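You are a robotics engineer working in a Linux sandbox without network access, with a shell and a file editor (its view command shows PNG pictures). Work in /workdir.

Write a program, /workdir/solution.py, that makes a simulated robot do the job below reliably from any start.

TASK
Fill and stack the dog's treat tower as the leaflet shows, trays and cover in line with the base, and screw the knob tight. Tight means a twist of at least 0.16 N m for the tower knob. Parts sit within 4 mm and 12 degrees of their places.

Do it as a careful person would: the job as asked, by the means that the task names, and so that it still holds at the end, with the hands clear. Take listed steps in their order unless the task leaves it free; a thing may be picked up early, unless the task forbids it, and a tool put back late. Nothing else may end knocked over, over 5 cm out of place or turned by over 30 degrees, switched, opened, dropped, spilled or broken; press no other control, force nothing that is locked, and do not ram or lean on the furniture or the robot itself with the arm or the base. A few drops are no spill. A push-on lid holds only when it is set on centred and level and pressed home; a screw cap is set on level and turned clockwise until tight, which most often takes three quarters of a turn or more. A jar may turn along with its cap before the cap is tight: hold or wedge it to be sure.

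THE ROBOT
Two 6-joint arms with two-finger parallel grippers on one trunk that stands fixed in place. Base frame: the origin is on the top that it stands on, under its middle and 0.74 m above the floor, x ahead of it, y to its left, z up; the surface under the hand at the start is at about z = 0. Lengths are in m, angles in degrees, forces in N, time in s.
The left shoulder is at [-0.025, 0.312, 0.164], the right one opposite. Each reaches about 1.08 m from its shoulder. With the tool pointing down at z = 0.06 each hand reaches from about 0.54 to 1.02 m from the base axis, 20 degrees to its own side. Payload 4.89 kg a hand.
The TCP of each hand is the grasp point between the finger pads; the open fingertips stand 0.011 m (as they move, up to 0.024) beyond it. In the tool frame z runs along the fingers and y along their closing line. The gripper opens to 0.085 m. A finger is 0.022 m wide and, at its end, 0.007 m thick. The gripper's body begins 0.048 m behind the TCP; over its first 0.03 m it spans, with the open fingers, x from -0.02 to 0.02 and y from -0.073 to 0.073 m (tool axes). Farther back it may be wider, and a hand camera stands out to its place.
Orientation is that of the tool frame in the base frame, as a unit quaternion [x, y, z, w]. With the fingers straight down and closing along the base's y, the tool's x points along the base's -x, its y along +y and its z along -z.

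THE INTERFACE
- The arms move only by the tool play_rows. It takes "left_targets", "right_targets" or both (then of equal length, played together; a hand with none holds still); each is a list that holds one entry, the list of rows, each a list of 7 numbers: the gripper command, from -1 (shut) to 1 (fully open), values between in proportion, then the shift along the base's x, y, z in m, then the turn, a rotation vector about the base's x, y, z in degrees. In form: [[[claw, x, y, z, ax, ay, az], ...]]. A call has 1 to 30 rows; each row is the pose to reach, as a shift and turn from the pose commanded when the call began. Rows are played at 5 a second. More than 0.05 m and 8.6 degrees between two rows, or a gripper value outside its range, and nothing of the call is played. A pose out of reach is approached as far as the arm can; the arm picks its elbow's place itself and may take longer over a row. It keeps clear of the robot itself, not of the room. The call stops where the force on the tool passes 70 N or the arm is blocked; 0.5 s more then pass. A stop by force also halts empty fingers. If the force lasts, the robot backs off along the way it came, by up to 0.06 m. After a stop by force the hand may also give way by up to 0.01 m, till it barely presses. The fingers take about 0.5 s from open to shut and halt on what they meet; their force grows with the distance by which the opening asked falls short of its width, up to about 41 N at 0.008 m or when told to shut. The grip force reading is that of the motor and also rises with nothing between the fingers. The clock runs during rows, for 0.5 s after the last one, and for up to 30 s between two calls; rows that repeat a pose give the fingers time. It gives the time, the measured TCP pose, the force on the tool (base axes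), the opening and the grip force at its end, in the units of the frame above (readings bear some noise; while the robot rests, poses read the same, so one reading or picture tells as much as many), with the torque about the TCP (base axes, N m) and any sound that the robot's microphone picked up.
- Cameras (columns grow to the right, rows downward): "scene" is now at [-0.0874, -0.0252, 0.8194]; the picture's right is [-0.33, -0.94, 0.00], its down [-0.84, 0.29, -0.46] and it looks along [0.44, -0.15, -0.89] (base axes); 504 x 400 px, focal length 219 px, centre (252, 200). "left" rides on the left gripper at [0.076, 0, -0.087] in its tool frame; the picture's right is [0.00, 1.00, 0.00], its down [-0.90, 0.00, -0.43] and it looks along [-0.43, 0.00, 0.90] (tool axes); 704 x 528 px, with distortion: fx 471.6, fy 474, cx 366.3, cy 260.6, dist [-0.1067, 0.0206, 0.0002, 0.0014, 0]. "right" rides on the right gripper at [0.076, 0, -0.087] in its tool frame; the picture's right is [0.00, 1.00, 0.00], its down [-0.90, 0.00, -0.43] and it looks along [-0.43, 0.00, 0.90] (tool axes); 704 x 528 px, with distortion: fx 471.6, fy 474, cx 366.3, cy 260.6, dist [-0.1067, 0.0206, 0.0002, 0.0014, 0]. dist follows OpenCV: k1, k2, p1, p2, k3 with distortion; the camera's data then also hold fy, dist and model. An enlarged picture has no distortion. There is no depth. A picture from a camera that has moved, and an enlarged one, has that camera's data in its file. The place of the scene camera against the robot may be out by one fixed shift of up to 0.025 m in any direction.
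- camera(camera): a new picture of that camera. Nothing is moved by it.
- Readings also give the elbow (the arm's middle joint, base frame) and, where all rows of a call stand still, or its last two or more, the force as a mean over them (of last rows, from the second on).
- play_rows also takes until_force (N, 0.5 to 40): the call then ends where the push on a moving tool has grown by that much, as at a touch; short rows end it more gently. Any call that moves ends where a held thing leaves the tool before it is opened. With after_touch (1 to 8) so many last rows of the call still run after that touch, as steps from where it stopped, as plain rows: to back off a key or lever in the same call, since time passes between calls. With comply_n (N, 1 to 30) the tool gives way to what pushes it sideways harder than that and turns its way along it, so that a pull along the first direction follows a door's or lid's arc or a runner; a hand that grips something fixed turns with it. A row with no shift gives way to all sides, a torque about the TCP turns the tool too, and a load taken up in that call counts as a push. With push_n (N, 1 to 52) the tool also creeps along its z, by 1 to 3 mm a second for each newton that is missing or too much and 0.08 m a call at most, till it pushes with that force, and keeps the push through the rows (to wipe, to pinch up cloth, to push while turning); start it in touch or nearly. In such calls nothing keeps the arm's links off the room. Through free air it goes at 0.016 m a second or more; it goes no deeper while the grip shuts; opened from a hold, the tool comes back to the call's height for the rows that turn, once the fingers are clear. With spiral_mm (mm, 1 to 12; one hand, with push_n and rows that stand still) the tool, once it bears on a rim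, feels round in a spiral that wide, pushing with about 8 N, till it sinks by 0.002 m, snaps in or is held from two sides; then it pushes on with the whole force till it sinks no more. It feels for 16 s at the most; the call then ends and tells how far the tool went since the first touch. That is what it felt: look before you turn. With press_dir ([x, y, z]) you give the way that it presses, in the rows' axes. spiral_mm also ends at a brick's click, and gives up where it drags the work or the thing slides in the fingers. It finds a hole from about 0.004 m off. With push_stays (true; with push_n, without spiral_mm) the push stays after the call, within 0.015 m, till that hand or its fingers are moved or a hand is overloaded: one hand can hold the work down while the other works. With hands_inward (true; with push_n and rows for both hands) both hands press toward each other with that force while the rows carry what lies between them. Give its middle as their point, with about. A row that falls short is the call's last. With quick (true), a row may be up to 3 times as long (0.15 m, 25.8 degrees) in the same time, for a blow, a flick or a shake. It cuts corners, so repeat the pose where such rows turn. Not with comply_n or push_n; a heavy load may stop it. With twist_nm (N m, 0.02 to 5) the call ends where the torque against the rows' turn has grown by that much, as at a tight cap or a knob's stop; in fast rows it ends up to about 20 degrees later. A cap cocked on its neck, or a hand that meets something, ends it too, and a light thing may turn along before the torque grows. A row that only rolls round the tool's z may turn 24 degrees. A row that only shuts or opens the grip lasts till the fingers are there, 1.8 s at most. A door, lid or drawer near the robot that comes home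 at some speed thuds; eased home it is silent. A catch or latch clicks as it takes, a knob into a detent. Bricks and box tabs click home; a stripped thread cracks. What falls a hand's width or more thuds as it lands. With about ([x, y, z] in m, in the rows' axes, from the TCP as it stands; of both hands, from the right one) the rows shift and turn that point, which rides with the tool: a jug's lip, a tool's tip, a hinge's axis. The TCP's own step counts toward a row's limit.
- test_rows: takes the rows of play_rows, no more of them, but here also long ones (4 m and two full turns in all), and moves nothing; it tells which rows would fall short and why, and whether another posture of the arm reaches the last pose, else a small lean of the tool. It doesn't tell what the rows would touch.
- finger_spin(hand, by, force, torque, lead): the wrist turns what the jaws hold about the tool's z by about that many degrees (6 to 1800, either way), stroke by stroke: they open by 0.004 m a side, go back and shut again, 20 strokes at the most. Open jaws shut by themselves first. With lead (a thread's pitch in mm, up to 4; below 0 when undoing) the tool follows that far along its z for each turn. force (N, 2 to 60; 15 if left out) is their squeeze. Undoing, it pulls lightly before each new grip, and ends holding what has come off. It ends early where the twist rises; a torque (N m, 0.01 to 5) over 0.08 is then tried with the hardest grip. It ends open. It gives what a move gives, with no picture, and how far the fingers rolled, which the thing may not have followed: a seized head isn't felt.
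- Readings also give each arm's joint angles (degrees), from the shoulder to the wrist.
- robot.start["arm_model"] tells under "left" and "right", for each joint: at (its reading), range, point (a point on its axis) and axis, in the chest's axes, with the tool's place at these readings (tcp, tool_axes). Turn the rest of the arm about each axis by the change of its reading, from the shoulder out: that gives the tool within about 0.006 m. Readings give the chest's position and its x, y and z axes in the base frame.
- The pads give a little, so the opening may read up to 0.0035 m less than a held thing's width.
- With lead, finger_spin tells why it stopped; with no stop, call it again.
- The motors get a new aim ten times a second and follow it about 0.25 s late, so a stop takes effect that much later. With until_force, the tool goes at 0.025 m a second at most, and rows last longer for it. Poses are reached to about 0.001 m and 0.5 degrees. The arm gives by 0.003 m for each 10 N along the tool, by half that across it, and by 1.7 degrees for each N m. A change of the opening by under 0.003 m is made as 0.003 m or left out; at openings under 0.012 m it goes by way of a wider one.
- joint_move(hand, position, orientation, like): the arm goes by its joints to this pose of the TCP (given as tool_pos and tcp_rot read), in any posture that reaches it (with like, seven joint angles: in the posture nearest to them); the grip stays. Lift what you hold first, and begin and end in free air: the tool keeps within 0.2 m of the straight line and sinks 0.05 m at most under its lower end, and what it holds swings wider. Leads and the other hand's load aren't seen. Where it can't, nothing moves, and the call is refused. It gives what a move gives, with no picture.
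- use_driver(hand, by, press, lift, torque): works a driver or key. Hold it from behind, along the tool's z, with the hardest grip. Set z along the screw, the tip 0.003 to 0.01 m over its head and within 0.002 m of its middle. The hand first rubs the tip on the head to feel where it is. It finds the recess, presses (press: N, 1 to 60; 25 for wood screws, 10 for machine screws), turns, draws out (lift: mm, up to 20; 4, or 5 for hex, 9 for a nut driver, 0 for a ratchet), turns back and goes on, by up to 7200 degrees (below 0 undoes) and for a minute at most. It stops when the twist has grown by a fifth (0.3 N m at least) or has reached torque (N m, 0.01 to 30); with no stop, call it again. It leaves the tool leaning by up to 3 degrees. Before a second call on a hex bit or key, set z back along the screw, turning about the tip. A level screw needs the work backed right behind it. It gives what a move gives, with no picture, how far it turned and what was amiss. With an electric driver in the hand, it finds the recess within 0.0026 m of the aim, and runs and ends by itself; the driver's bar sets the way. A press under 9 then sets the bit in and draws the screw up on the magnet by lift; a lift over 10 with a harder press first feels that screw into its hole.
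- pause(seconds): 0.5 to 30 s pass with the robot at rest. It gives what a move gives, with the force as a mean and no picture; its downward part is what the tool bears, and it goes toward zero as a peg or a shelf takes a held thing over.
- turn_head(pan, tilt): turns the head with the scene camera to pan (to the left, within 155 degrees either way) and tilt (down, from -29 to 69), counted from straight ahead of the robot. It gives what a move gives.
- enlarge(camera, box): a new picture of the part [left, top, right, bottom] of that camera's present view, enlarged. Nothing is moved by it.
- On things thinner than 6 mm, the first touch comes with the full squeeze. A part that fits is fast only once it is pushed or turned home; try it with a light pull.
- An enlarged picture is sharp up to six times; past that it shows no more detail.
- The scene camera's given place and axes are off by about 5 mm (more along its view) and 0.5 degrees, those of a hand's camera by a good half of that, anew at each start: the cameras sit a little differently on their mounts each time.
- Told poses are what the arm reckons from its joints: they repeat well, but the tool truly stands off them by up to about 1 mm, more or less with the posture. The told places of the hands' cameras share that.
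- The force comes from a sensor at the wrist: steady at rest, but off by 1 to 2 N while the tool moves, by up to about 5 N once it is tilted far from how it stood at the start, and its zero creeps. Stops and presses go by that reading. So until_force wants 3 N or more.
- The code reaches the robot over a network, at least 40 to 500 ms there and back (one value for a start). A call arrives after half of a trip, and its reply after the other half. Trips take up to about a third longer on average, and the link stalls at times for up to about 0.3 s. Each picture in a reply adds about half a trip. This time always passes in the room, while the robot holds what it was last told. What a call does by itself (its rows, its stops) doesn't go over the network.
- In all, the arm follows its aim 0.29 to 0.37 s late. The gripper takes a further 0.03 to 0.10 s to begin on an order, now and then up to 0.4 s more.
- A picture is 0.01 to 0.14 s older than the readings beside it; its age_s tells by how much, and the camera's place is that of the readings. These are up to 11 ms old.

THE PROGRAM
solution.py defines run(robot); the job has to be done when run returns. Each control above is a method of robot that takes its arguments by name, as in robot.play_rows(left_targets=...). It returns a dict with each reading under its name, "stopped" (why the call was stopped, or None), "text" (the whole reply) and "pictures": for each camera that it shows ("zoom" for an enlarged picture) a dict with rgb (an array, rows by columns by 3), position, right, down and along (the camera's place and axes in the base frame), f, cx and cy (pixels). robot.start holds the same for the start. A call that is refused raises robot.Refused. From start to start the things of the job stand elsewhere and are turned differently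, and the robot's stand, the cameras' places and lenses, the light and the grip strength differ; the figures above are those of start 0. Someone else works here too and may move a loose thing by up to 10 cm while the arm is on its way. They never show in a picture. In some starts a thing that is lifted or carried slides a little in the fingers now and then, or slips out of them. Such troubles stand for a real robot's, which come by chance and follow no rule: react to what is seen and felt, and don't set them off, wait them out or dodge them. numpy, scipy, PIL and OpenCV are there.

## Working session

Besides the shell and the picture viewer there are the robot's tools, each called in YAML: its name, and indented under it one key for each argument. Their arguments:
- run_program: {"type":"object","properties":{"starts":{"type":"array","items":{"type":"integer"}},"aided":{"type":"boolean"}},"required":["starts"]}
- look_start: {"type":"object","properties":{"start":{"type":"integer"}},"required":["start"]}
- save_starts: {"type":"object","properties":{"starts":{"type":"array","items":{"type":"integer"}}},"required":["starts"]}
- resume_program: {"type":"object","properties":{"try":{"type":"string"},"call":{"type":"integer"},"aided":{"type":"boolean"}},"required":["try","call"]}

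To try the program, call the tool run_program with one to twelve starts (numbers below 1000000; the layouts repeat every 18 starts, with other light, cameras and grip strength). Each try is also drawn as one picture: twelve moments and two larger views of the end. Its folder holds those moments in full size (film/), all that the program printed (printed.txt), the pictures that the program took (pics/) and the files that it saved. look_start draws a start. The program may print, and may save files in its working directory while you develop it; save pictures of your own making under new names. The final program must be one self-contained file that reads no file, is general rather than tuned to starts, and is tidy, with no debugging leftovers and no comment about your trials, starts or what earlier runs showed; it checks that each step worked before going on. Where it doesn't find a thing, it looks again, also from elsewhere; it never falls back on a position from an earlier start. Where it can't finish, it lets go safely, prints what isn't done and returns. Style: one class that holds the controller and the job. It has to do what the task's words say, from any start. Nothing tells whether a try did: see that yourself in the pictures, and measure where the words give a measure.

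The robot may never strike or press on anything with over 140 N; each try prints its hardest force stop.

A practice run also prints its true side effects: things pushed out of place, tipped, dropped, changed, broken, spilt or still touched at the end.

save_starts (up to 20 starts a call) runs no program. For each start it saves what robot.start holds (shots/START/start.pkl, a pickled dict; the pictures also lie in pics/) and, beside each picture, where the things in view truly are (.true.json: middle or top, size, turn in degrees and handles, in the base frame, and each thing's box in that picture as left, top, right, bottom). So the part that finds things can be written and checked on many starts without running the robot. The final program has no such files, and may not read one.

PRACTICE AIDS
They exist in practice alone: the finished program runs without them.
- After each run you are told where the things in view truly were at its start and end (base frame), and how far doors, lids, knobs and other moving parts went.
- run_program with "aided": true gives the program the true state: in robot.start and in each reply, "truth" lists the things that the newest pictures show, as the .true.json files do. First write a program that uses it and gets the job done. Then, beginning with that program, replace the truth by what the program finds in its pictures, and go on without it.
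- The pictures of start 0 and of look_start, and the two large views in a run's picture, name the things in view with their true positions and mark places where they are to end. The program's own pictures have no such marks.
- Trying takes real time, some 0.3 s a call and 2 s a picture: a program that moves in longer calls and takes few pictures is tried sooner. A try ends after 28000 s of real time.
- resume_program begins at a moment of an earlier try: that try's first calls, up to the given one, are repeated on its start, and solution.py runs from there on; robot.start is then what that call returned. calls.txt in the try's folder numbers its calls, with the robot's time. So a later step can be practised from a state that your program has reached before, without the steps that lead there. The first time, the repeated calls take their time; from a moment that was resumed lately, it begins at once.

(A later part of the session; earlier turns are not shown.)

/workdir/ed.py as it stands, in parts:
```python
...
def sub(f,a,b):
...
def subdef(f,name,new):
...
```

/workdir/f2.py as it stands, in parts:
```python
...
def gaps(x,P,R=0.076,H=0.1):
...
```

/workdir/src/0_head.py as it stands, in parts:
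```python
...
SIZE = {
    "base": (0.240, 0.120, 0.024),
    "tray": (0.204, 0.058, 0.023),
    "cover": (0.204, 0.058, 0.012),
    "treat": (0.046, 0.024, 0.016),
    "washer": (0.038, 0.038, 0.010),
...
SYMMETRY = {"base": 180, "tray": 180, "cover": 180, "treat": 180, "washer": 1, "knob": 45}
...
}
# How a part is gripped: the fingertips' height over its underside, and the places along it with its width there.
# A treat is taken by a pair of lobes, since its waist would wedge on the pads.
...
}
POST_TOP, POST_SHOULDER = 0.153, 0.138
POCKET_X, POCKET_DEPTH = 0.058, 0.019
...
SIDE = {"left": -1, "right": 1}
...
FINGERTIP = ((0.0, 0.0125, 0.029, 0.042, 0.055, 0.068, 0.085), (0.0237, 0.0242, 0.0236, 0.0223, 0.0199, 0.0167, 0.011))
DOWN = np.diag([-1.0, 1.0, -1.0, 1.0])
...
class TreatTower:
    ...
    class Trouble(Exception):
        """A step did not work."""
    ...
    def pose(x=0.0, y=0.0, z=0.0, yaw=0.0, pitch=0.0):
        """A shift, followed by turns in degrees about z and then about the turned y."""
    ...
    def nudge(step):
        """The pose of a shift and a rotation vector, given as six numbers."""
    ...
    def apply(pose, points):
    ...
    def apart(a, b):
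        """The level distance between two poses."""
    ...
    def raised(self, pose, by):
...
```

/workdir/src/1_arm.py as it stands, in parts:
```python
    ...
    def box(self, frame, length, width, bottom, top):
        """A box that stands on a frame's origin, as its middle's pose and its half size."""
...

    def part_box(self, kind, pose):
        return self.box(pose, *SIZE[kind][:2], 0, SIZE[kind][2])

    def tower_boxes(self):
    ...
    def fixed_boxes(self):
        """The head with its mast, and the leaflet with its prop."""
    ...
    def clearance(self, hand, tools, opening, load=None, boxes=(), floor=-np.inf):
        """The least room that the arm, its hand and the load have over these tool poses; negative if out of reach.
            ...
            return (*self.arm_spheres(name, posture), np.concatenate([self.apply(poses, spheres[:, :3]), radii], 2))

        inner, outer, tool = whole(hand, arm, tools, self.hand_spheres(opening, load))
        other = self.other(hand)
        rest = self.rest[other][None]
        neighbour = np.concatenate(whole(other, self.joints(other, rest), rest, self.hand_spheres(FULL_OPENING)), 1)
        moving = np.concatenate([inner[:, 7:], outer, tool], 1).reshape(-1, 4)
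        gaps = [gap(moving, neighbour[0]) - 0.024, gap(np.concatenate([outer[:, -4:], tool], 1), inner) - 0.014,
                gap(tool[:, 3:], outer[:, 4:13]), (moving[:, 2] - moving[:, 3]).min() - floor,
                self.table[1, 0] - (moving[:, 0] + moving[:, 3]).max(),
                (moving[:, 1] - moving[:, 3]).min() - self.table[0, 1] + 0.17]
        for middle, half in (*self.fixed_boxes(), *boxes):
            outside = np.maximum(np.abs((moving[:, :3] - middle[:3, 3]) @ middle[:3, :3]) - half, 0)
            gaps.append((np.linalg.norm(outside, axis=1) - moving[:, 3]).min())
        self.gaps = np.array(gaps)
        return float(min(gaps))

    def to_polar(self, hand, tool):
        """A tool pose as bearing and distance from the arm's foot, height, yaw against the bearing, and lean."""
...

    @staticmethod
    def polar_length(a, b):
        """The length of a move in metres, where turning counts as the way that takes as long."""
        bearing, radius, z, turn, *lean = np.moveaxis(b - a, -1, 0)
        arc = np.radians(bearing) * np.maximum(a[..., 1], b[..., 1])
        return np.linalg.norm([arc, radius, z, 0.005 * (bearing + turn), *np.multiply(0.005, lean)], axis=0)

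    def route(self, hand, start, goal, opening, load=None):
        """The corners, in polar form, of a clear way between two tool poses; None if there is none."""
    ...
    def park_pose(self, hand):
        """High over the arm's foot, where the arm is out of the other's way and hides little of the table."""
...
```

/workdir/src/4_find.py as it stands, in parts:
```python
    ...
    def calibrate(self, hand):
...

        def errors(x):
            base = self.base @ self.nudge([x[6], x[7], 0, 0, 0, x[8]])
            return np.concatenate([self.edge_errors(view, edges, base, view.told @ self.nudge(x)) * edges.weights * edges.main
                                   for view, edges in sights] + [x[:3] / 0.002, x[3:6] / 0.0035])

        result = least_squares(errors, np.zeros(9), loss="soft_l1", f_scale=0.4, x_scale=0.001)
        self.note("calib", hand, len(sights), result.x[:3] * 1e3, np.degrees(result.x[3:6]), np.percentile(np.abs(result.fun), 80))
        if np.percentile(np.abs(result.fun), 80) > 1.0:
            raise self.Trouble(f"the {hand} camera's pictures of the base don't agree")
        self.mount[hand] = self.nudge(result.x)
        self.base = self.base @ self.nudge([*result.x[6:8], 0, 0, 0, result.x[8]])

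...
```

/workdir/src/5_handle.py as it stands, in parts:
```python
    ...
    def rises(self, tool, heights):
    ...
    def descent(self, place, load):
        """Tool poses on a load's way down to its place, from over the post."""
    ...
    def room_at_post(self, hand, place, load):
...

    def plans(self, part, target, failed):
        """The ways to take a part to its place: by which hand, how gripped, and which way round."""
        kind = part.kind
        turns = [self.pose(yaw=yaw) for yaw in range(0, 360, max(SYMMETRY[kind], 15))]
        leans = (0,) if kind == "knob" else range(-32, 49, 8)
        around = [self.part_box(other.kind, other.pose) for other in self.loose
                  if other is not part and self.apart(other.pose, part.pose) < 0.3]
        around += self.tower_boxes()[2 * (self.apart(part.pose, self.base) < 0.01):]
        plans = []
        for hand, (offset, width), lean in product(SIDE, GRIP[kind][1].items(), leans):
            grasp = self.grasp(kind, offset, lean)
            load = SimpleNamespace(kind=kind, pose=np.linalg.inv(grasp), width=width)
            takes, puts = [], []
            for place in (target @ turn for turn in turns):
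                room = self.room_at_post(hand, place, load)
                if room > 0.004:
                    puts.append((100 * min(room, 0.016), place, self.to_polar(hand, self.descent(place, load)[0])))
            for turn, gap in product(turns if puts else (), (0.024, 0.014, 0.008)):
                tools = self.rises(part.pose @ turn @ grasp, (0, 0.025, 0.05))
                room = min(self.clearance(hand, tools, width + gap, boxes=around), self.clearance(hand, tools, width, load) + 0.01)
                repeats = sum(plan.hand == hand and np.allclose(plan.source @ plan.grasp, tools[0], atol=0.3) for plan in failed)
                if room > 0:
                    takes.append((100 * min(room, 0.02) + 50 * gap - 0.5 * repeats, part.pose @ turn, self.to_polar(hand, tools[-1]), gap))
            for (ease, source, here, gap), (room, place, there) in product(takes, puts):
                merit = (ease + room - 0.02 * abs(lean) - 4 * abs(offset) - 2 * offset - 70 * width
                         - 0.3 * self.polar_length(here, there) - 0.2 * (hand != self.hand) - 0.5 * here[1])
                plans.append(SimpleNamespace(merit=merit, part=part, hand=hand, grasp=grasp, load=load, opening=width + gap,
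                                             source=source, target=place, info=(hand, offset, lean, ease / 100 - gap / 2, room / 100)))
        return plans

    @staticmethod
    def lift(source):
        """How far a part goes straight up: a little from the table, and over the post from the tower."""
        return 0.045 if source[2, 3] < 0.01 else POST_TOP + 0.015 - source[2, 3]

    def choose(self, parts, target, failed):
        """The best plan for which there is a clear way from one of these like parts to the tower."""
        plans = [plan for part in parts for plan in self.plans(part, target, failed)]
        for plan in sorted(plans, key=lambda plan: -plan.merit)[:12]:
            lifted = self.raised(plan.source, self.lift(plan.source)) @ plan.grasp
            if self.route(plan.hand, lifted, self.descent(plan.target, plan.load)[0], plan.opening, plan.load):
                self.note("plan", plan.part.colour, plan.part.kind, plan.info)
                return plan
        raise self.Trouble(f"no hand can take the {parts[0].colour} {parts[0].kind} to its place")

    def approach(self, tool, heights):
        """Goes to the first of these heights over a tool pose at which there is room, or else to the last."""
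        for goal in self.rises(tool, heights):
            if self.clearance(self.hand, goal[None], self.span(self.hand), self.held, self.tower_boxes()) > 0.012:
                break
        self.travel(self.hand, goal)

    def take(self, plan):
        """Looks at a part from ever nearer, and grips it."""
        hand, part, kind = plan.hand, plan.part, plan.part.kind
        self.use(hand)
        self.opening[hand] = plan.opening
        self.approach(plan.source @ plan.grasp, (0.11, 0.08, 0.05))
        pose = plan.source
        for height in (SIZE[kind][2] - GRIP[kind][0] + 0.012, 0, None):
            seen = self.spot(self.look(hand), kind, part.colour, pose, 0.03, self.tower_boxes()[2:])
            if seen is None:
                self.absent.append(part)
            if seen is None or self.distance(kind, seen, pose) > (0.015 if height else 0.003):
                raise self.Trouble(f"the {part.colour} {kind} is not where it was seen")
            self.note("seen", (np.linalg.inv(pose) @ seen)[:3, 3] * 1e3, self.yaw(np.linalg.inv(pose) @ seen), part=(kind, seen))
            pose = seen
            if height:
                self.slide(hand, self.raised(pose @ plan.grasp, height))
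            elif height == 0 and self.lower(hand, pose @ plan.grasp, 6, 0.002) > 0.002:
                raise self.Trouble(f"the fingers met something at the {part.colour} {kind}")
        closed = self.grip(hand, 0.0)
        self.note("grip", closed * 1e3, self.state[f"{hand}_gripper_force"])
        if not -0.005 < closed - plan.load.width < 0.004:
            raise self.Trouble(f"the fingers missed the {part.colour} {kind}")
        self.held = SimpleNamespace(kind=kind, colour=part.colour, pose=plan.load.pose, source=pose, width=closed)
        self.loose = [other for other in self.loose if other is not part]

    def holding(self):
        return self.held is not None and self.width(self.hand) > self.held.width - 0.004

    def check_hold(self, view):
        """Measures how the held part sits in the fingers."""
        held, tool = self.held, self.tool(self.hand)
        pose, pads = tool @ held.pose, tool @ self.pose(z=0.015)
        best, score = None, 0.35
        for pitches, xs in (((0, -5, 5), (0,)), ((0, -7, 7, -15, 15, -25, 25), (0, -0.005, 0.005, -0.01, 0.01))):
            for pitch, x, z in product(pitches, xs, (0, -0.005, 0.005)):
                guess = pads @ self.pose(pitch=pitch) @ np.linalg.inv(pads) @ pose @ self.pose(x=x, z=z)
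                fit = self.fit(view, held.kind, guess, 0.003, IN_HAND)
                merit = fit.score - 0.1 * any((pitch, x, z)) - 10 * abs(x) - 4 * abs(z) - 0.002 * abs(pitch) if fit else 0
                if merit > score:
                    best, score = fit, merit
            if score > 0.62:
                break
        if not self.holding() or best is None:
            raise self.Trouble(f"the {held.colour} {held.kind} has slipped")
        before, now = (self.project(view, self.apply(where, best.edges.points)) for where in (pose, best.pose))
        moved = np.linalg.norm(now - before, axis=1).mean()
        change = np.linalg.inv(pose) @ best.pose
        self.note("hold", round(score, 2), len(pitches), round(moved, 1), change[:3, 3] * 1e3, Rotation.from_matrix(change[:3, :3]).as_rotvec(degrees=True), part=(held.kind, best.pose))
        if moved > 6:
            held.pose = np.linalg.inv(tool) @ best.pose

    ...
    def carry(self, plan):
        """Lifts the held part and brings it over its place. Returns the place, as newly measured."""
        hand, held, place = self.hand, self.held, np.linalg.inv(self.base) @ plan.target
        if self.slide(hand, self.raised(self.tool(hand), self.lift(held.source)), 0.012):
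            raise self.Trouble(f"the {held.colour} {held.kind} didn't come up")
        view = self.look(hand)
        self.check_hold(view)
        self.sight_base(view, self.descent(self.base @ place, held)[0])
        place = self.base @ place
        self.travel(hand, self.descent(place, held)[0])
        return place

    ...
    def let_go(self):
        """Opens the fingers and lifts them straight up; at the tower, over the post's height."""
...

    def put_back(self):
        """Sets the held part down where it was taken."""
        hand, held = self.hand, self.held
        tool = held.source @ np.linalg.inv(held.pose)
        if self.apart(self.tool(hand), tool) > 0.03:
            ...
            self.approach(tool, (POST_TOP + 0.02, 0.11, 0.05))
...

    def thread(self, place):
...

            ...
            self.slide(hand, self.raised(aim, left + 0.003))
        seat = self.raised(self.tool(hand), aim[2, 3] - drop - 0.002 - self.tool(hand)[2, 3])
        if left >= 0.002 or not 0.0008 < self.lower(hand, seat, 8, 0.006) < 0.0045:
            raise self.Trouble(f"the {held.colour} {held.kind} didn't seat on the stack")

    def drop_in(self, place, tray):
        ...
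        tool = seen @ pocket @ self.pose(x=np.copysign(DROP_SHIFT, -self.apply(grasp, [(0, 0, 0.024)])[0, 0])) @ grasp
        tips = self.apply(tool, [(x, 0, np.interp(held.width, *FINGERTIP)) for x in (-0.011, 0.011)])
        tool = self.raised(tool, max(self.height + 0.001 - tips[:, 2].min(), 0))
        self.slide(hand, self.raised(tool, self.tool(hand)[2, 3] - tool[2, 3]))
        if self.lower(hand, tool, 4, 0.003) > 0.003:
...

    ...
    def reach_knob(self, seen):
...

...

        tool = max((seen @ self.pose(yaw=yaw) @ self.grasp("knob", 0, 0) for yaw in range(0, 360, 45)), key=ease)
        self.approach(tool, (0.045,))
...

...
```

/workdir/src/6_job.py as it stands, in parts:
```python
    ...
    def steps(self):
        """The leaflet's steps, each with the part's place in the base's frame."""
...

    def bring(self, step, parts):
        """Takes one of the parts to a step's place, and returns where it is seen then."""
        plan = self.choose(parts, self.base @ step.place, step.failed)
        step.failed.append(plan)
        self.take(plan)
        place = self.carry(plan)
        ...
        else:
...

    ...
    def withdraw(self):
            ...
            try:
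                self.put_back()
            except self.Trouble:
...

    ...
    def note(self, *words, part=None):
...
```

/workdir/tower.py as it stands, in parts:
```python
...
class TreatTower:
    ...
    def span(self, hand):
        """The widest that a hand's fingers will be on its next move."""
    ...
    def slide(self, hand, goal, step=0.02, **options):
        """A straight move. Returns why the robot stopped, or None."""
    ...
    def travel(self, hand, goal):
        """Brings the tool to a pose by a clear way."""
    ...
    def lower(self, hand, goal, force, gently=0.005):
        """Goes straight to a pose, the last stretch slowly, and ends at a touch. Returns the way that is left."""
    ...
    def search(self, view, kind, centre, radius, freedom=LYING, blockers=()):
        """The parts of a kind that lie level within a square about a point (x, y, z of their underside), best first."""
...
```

View /workdir/pics/a.png

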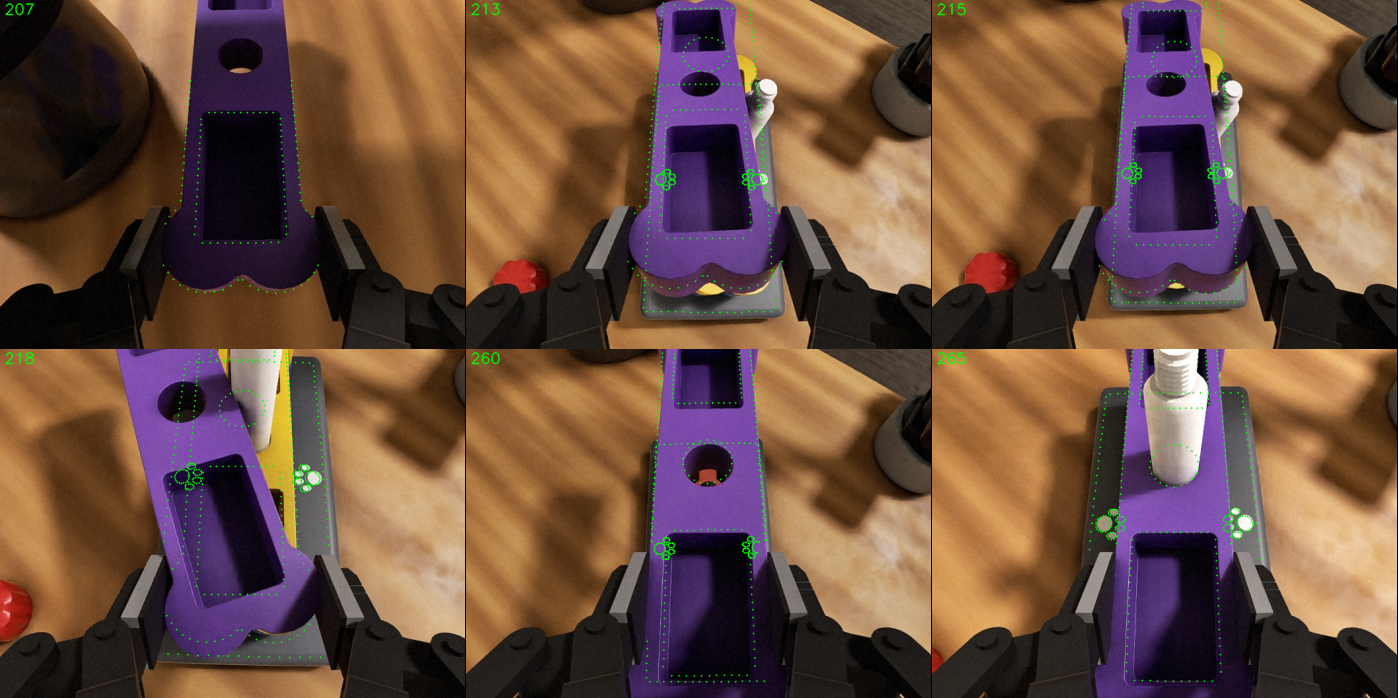

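```bash
cd /workdir
python - <<'E'
import glob,re,collections,numpy as np
R=collections.defaultdict(list); Z=collections.defaultdict(list)
for f in glob.glob('runs/02[37]_*/log.txt'):
    kind=None; prev=None
    for l in open(f):
        m=re.search(r' plan \w+ (\w+) \(.*?, (.*?), (.*?),',l)
        if m: kind=m[1]; lean=float(m[3])
        m=re.search(r' hold ([\d.]+) ',l)
        if m: R[kind].append((float(m[1]),f[5:-8],l.split()[0],l.split('|')[-1].strip()))
        m=re.search(r' lower (.*?)\[(.*?)\]',l)
        if ' placed ' in l and prev is not None and kind in('tray','cover','washer') and kind in l: Z[kind].append(prev)
        prev=float(m[2].split()[-1]) if m else None
for k,v in R.items(): v.sort(); print(k,len(v),np.percentile([x[0] for x in v],[1,5,25,50]),v[:4])
for k,v in Z.items(): print(k,len(v),np.percentile(v,[0,5,50,95,100]))
E
```

```text
tray 173 [0.6104 0.78   0.85   0.88  ] [(0.35, '027_start36', '215', 'err [-4.5  2.3 20.1] -4.2'), (0.38, '027_start36', '213', 'err [-3.5  3.5 19.8] -3.2'), (0.7, '027_start36', '399', 'err [-0.1  2.3 -0.9] 0.4'), (0.71, '027_start36', '301', 'err [ 0.8  2.3 -0.8] 0.1')]
treat 304 [0.66 0.71 0.77 0.82] [(0.52, '023_start14', '114', 'err [ 0.7 -1.1 -0. ] -7.2'), (0.6, '027_start45', '318', 'err [ 0.3 -3.  -2.9] 0.6'), (0.63, '023_start14', '290', 'err [ 3.4 -0.  -3.3] 0.2'), (0.66, '027_start1003', '123', 'err [ 0.9  0.5 -0.2] 0.8')]
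cover 33 [0.7328 0.76   0.79   0.81  ] [(0.72, '023_start23', '332', 'err [ 0.3  0.1 -0.3] 0.3'), (0.76, '023_start27', '406', 'err [ 0.6 -0.8  0. ] -0.0'), (0.76, '027_start41', '331', 'err [-0.4 -0.2 -0.2] -0.4'), (0.78, '023_start15', '323', 'err [-0.9  0.  -0.8] 0.4')]
washer 32 [0.7462 0.7655 0.8    0.88  ] [(0.74, '023_start23', '351', 'err [ 0.5 -0.4  1. ] -0.1'), (0.76, '023_start14', '350', 'err [ 0.1 -0.4  1.1] 0.2'), (0.77, '027_start31', '383', 'err [ 0.5 -1.   0. ] 0.1'), (0.77, '027_start45', '358', 'err [-0.  -1.5  1.5] 0.2')]
knob 30 [0.5929 0.6045 0.67   0.705 ] [(0.59, '023_start2', '400', 'err [-1.5 -1.1  0.3] 0.0'), (0.6, '023_start30', '392', 'err [-0.9 -0.9  0.3] -0.0'), (0.61, '023_start13', '444', 'err [ 0.3 -0.4  0.3] -0.2'), (0.62, '023_start15', '361', 'err [-1.4 -0.6  0.4] 0.3')]
tray 73 [1.4 1.8 2.4 3.  3.3]
cover 15 [1.2  1.34 2.4  3.03 3.1 ]
washer 15 [1.5  1.64 2.1  2.43 2.5 ]
```

```bash
cd /workdir && cat > e.py <<'E'
from ed import *
f='src/0_head.py'
s=open(f).read(); a=s.index('# How a part is gripped'); b=s.index('POST_TOP, POST_SHOULDER')
open(f,'w').write(s[:a]+'''# How a part is gripped: the fingertips' height over its underside, its width there, and the places along it.
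# A treat is taken by a pair of lobes, since its waist would wedge on the pads.
GRIP = {
    "tray": (0.006, 0.045, (0, -0.054, 0.054)),
    "cover": (0.002, 0.045, (0, -0.054, 0.054)),
    "treat": (0.007, 0.024, (-0.014, 0.014)),
    "washer": (0.002, 0.038, (0,)),
    "knob": (0.007, 0.042, (0,)),
}
# A treat that only has to be moved aside may also be gripped from end to end: the hand's turn, and its shift.
LENGTHWISE = ((50, 0), (70, 0), (90, 0), (110, 0), (130, 0), (90, -0.006), (90, 0.006))
'''+s[b:])

f='src/1_arm.py'
sub(f,'''        for middle, half in (*self.fixed_boxes(), *boxes):
            outside = np.maximum(np.abs((moving[:, :3] - middle[:3, 3]) @ middle[:3, :3]) - half, 0)
            gaps.append((np.linalg.norm(outside, axis=1) - moving[:, 3]).min())
''','''        gaps += [(self.outside(moving[:, :3], box) - moving[:, 3]).min() for box in (*self.fixed_boxes(), *boxes)]
''')
sub(f,'''(moving[:, 2] - moving[:, 3]).min() - floor,
''','''(moving[:, 2] - moving[:, 3]).min() - floor,
                (tool[:, :11, 2] - tool[:, :11, 3]).min(), (tool[:, 15, 2] - tool[:, 15, 3]).min(),
''')
sub(f,'''    def part_box(self''','''    @staticmethod
    def outside(points, box):
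        """How far each point is from a box."""
        middle, half = box
        return np.linalg.norm(np.maximum(np.abs((points - middle[:3, 3]) @ middle[:3, :3]) - half, 0), axis=1)

    def part_box(self''')

f='src/4_find.py'
sub(f,'80) > 1.0:','80) > 2.0:')

f='src/5_handle.py'
subdef(f,'grasp','''
    def grasp(self, kind, width, offset=0.0, lean=0.0, turn=0.0):
        """The tool's pose in a part's frame: turned about the part's middle, shifted along the pads, and leaning."""
        corner = 0.011 * np.sin(np.radians(lean))
        tips = self.pose(yaw=turn) @ self.pose(x=offset - corner, z=max(GRIP[kind][0], 0.002 + abs(corner)), pitch=lean)
        return tips @ self.pose(z=np.interp(width, *FINGERTIP)) @ DOWN

    def lowest(self, tool, opening):
        """The height of the fingertips' lowest corner."""
        corners = product((-0.011, 0.011), (-opening / 2 - 0.007, opening / 2 + 0.007), [np.interp(opening, *FINGERTIP)])
        return self.apply(tool, list(corners))[:, 2].min()
''')
subdef(f,'plans','''
    def plans(self, part, target, failed):
        """The ways to take a part to a place: by which hand, how gripped, and which way round."""
        kind, aside = part.kind, target[2, 3] < 0.01
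        grips = [(GRIP[kind][1], offset, 0) for offset in GRIP[kind][2]]
        grips += [(SIZE[kind][0], offset, turn) for turn, offset in LENGTHWISE if aside and kind == "treat"]
        leans = range(-32, 49, 8) if aside or kind != "knob" else (0,)
        turns = [self.pose(yaw=yaw) for yaw in range(0, 360, max(SYMMETRY[kind], 15))]
        around = [box for box in self.loose_boxes(part) if self.apart(box[0], part.pose) < 0.3]
        around += self.tower_boxes()[2 * (self.apart(part.pose, self.base) < 0.01):]
        plans = []
        for hand, (width, offset, askew), lean in product(SIDE, grips, leans):
            grasp = self.grasp(kind, width, offset, lean, askew)
            load = SimpleNamespace(kind=kind, pose=np.linalg.inv(grasp), width=width)
            takes, puts = [], []
            for place in (target @ turn for turn in turns):
                room = self.room_at_post(hand, place, load)
                if room > 0.004:
                    puts.append((100 * min(room, 0.016), place, self.to_polar(hand, self.descent(place, load)[0])))
            for turn, gap in product(turns if puts else (), (0.024, 0.014, 0.008)):
                tools = self.rises(part.pose @ turn @ grasp, (0, 0.015, 0.03))
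                room = min(self.clearance(hand, tools, width + gap, boxes=around), self.clearance(hand, tools, width, load) + 0.01, 0.02)
                room -= 0.004 * sum(plan.hand == hand and np.allclose(plan.source @ plan.grasp, tools[0], atol=0.2) for plan in failed)
                if room > (-0.004 if aside else 0.004) and self.lowest(tools[0], width) > 0.001:
                    takes.append((100 * room + 50 * gap, part.pose @ turn, self.to_polar(hand, tools[-1]), gap))
            for (ease, source, here, gap), (room, place, there) in product(takes, puts):
                merit = (ease + room - 0.01 * (abs(lean) + np.hypot(*here[4:])) - 4 * abs(offset) - 2 * offset
                         - 0.3 * self.polar_length(here, there) - 0.2 * (hand != self.hand) - 0.5 * here[1])
                plans.append(SimpleNamespace(merit=merit, part=part, hand=hand, grasp=grasp, load=load, opening=width + gap,
                                             source=source, target=place, info=(hand, offset, lean, ease / 100 - gap / 2, room / 100, askew)))
        return plans

    def loose_boxes(self, but):
        return [self.part_box(part.kind, part.pose) for part in self.loose if part is not but]

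    def free_place(self, part):
        """A place on the table near a part, where it lies clear of everything and within easy reach."""
        boxes = self.fixed_boxes() + self.tower_boxes() + self.loose_boxes(part)

        def merit(place):
            points = self.apply(place, self.outlines[part.kind].points[::4])
            room = min(self.outside(points, box).min() for box in boxes)
            reach = min(np.linalg.norm(points - foot, axis=1).min() for foot in self.foot.values())
            return min(room, reach - 0.22, self.apart(place, self.base) - 0.15, 0.05) - 0.05 * self.apart(place, part.pose)

        xs, ys = (np.arange(low + 0.2, high - 0.2, 0.03) for low, high in self.table.T)
        return max((self.pose(x, y, 0, yaw) for x, y, yaw in product(xs, ys, (0, 90))), key=merit)

    def headroom(self, hand, tool, heights, opening, load):
        """The first of these heights over a tool pose at which there is room, or else the last; as a pose."""
        poses = self.rises(tool, heights)
        return next((pose for pose in poses if self.clearance(hand, pose[None], opening, load, self.tower_boxes()) > 0.012), poses[-1])

    def lifted(self, hand, tool, load):
        """How far a tool goes straight up with its load: a little from the table, and from the tower over the post."""
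        part = tool @ load.pose
        if self.outside(part[None, :3, 3], self.box(self.base, *SIZE["base"][:2], 0, POST_TOP))[0] == 0:
            return self.raised(tool, max(POST_TOP + 0.015 - part[2, 3], 0))
        return self.headroom(hand, tool, (0.045, 0.03), load.width, load)
''')
s=open(f).read(); a=s.index('    @staticmethod\n    def lift(source)'); b=s.index('    def choose(')
open(f,'w').write(s[:a]+s[b:])
subdef(f,'choose','''
    def choose(self, parts, target, failed):
        """The best plan for which there is a clear way from one of these like parts to a place; or None."""
        plans = [plan for part in parts for plan in self.plans(part, target, failed)]
        for plan in sorted(plans, key=lambda plan: -plan.merit)[:12]:
            lifted = self.lifted(plan.hand, plan.source @ plan.grasp, plan.load)
            if self.route(plan.hand, lifted, self.descent(plan.target, plan.load)[0], plan.opening, plan.load):
                self.note("plan", plan.part.colour, plan.part.kind, plan.info, target[:3, 3] * 1e3)
                failed.append(plan)
                return plan
        return None
''')
subdef(f,'approach','''
    def approach(self, tool, heights):
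        self.travel(self.hand, self.headroom(self.hand, tool, heights, self.span(self.hand), self.held))
''')
sub(f,'(0.11, 0.08, 0.05))','(0.11, 0.08, 0.05, 0.03))')
sub(f,'''        self.loose = [other for other in self.loose if other is not part]
''','''        self.loose = [other for other in self.loose if other is not part]
        if self.slide(hand, self.lifted(hand, self.tool(hand), self.held), 0.012):
            raise self.Trouble(f"the {part.colour} {kind} didn't come up")
''')
sub(f,'''        """Looks at a part from ever nearer, and grips it."""''','''        """Looks at a part from ever nearer, grips it and lifts it."""''')
sub(f,'''        if self.slide(hand, self.raised(self.tool(hand), self.lift(held.source)), 0.012):
            raise self.Trouble(f"the {held.colour} {held.kind} didn't come up")
''','')
sub(f,'"""Lifts the held part and brings it over','"""Brings the held part over')
sub(f,'best, score = None, 0.35','best, score = None, 0.45')
subdef(f,'put_back','''
    def set_down(self, place):
        """Brings the held part to a place outside the tower, or back on to it, until it touches."""
        hand, held = self.hand, self.held
        tool = place @ np.linalg.inv(held.pose)
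        if self.apart(self.tool(hand), tool) > 0.03:
            self.slide(hand, self.lifted(hand, self.tool(hand), held), 0.01)
            self.travel(hand, self.lifted(hand, tool, held))
        self.lower(hand, self.raised(tool, -0.002), 5)
''')
sub(f,'''aim[2, 3] - drop - 0.002 - self''','''aim[2, 3] - drop - 0.006 - self''')
sub(f,'0.0008 < self.lower(hand, seat, 8, 0.006) < 0.0045','0.0008 < self.lower(hand, seat, 8, 0.01) < 0.0105')
sub(f,'''        tips = self.apply(tool, [(x, 0, np.interp(held.width, *FINGERTIP)) for x in (-0.011, 0.011)])
        tool = self.raised(tool, max(self.height + 0.001 - tips[:, 2].min(), 0))
''','''        tool = self.raised(tool, max(self.height + 0.001 - self.lowest(tool, held.width), 0))
''')
sub(f,'self.grasp("knob", 0, 0)','self.grasp("knob", SIZE["knob"][1])')

f='src/6_job.py'
sub(f,'self.put_back()','self.set_down(self.held.source)')
sub(f,'''    def bring(self''','''    def move_aside(self, part, failed):
        """Lays a part that can't be taken straight to the tower flat on a free place."""
        plan = self.choose([part], self.free_place(part), failed)
        if plan is not None:
            self.take(plan)
            self.set_down(plan.target)
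            self.let_go()
            part.pose = plan.target
        return part

    def bring(self''')
sub(f,'''        plan = self.choose(parts, self.base @ step.place, step.failed)
        step.failed.append(plan)
''','''        target = self.base @ step.place
        plan = self.choose(parts, target, step.failed) or self.choose([self.move_aside(parts[0], step.failed)], target, step.failed)
        if plan is None:
            raise self.Trouble(f"no hand can take the {step.colour} {step.kind} to its place")
''')
E
python e.py && ./build.sh && cat > p4.py <<'E'
# offline: hard placements -> direct plan or move-aside plan
from rv import *
import sys
np.set_printoptions(precision=0,suppress=True,linewidth=200)
T,S=load('027_start24'); T.held=None; T.hand='right'
for h in SIDE: T.rest[h]=T.park_pose(h)
T.note=lambda *w,part=None: print('   ',*[tuple(round(float(y),3) if not isinstance(y,str) else y for y in x) if isinstance(x,tuple) else x for x in w])
T.loose=[p for p in T.loose if p.colour!='beige']; B=T.base; roll=lambda a:T.nudge([0,0,0,np.radians(a),0,0])
def about(P,kind): return P@T.pose(z=-SIZE[kind][2]/2)
cases=[('foot','treat',T.pose(0.126,-0.321,0,113),.047),('foot2','treat',T.pose(0.183,-0.437,0,94),.047),('side','treat',about(T.pose(0.463,-0.2,0.012,120)@roll(90),'treat'),.047),
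 ('plate','treat',B@T.pose(-0.016,-0.034,0.024,0),.093),('plate2','treat',B@T.pose(0.03,0.048,0.024,33),.07),('plate3','treat',B@T.pose(0.04,0.04,0.024,10),.116),('top','treat',B@T.pose(0.06,0.002,0.044,0),.047),
 ('perch','treat',about(B@T.pose(-0.052,0.003,0.048,-31,38),'treat'),.047),('perch2','treat',about(B@T.pose(0.069,0,0.047,0,-31),'treat'),.047),
 ('L0','tray',T.pose(0.196,-0.453,0,-97),.093),('tray2','tray',T.pose(0.129,-0.314,0,153),.093),('wash','washer',T.pose(0.14,0.332),.128),('knob','knob',T.pose(0.17,0.38),.128)]
for name,kind,P,h in cases:
    keep=T.loose; part=SimpleNamespace(kind=kind,colour='x',pose=P); T.loose=[p for p in keep if T.apart(p.pose,P)>(0.07 if kind!='tray' else 0.14)]; T.height=h
    st=[s for s in T.steps() if s.kind==kind and (kind in('washer','knob') or s.place[2,3]>h-0.024)][0]; t=time.time(); print(name)
    if not T.choose([part],B@st.place,[]) and not T.choose([part],T.free_place(part),[]): print('    NONE')
    print('    %.1fs'%(time.time()-t)); T.loose=keep
E
python p4.py
```

```text
foot
    plan x treat ('right', 0.0, -32.0, 0.016, 0.016, 130.0) [ 390. -335.    0.]
    2.7s
foot2
    plan x treat ('right', -0.006, -32.0, 0.02, 0.016, 90.0) [ 390. -425.    0.]
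    2.5s
side
    NONE
    3.8s
plate
    plan x treat ('right', 0.006, 8.0, -0.002, 0.016, 90.0) [ 360. -125.    0.]
    4.9s
plate2
    plan x treat ('right', 0.0, 0.0, 0.001, 0.016, 50.0) [ 360. -125.    0.]
    4.6s
plate3
    plan x treat ('right', -0.006, -16.0, -0.002, 0.016, 90.0) [ 360. -125.    0.]
    5.0s
top
    plan x treat ('right', -0.014, -8.0, 0.006, 0.012, 0.0) [152.  -6.  28.]
    0.5s
perch
    plan x treat ('right', 0.014, 40.0, 0.008, 0.016, 0.0) [ 360. -125.    0.]
    4.5s
perch2
    plan x treat ('right', -0.014, -32.0, 0.007, 0.016, 0.0) [ 360. -125.    0.]
    5.1s
L0
    plan x tray ('right', 0.054, 48.0, -0.002, 0.016, 0.0) [ 360. -545.    0.]
    1.3s
tray2
    plan x tray ('left', -0.054, -32.0, -0.003, 0.016, 0.0) [ 420. -305.    0.]
    2.1s
wash
    NONE
    6.4s
knob
    plan x knob ('left', 0.0, -32.0, 0.001, 0.016, 0.0) [360. 415.   0.]
    1.3s
```

```bash
cd /workdir && sed -i 's/>(0.07 if kind!=.tray. else 0.14)/>(0.13 if kind!="tray" else 0.2)/' p4.py && python p4.py | paste - - - | cut -c1-140; cat > q.py <<'E'
exec(open('p4.py').read().split('for name')[0])
P=cases[2][2]
for lean,off,turn in product((-32,48),(0,-.006,.006),(0,180)):
    g=T.grasp('treat',.046,off,lean,90); t=P@T.pose(yaw=turn)@g
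    c=T.clearance('right',t[None],.06); print(lean,off,turn,round(T.lowest(t,.046)*1e3,1),round(c*1e3),T.to_polar('right',t)[3:])
E
python q.py
```

```text
foot	    plan x treat ('right', 0.0, -32.0, 0.016, 0.016, 130.0) [ 390. -335.    0.]	    3.1s
foot2	    plan x treat ('right', -0.006, -32.0, 0.02, 0.016, 90.0) [ 330. -515.    0.]	    1.4s
side	    NONE	    3.6s
plate	    plan x treat ('right', 0.006, 8.0, -0.002, 0.016, 90.0) [ 360. -125.    0.]	    4.8s
plate2	    plan x treat ('right', 0.0, 0.0, 0.001, 0.016, 50.0) [ 360. -125.    0.]	    4.4s
plate3	    plan x treat ('right', -0.006, -16.0, -0.002, 0.016, 90.0) [ 360. -125.    0.]	    5.5s
top	    plan x treat ('right', -0.014, -8.0, 0.006, 0.012, 0.0) [152.  -6.  28.]	    0.5s
perch	    plan x treat ('right', 0.014, 40.0, 0.008, 0.016, 0.0) [ 360. -125.    0.]	    4.8s
perch2	    plan x treat ('right', -0.014, -32.0, 0.007, 0.016, 0.0) [ 360. -125.    0.]	    4.6s
L0	    plan x tray ('right', 0.054, 48.0, 0.007, 0.016, 0.0) [209.   5.  70.]	    0.6s
tray2	    plan x tray ('left', -0.054, -32.0, -0.003, 0.016, 0.0) [ 360. -305.    0.]	    2.2s
wash	    plan x washer ('left', 0.0, -32.0, 0.014, 0.011, 0.0) [209.   5. 128.]	    3.3s
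knob	    plan x knob ('left', 0.0, 48.0, 0.006, 0.016, 0.0) [360. 415.   0.]	    1.3s
-32 0 0 8.5 -1000 [ 181.    0. -122.]
-32 0 180 -3.2 -35 [ 1. -0. 58.]
-32 -0.006 0 2.5 -1000 [ 181.    0. -122.]
-32 -0.006 180 2.8 -32 [ 1. -0. 58.]
-32 0.006 0 14.5 -1000 [ 181.    0. -122.]
-32 0.006 180 -9.2 -39 [ 1. -0. 58.]
48 0 0 -3.5 -1000 [-179.    0.  -42.]
48 0 180 12.8 -238 [  1.  -0. 138.]
48 -0.006 0 -9.5 -1000 [-179.    0.  -42.]
48 -0.006 180 18.8 -232 [  1.  -0. 138.]
48 0.006 0 2.5 -1000 [-179.    0.  -42.]
48 0.006 180 6.8 -244 [  1.  -0. 138.]
```

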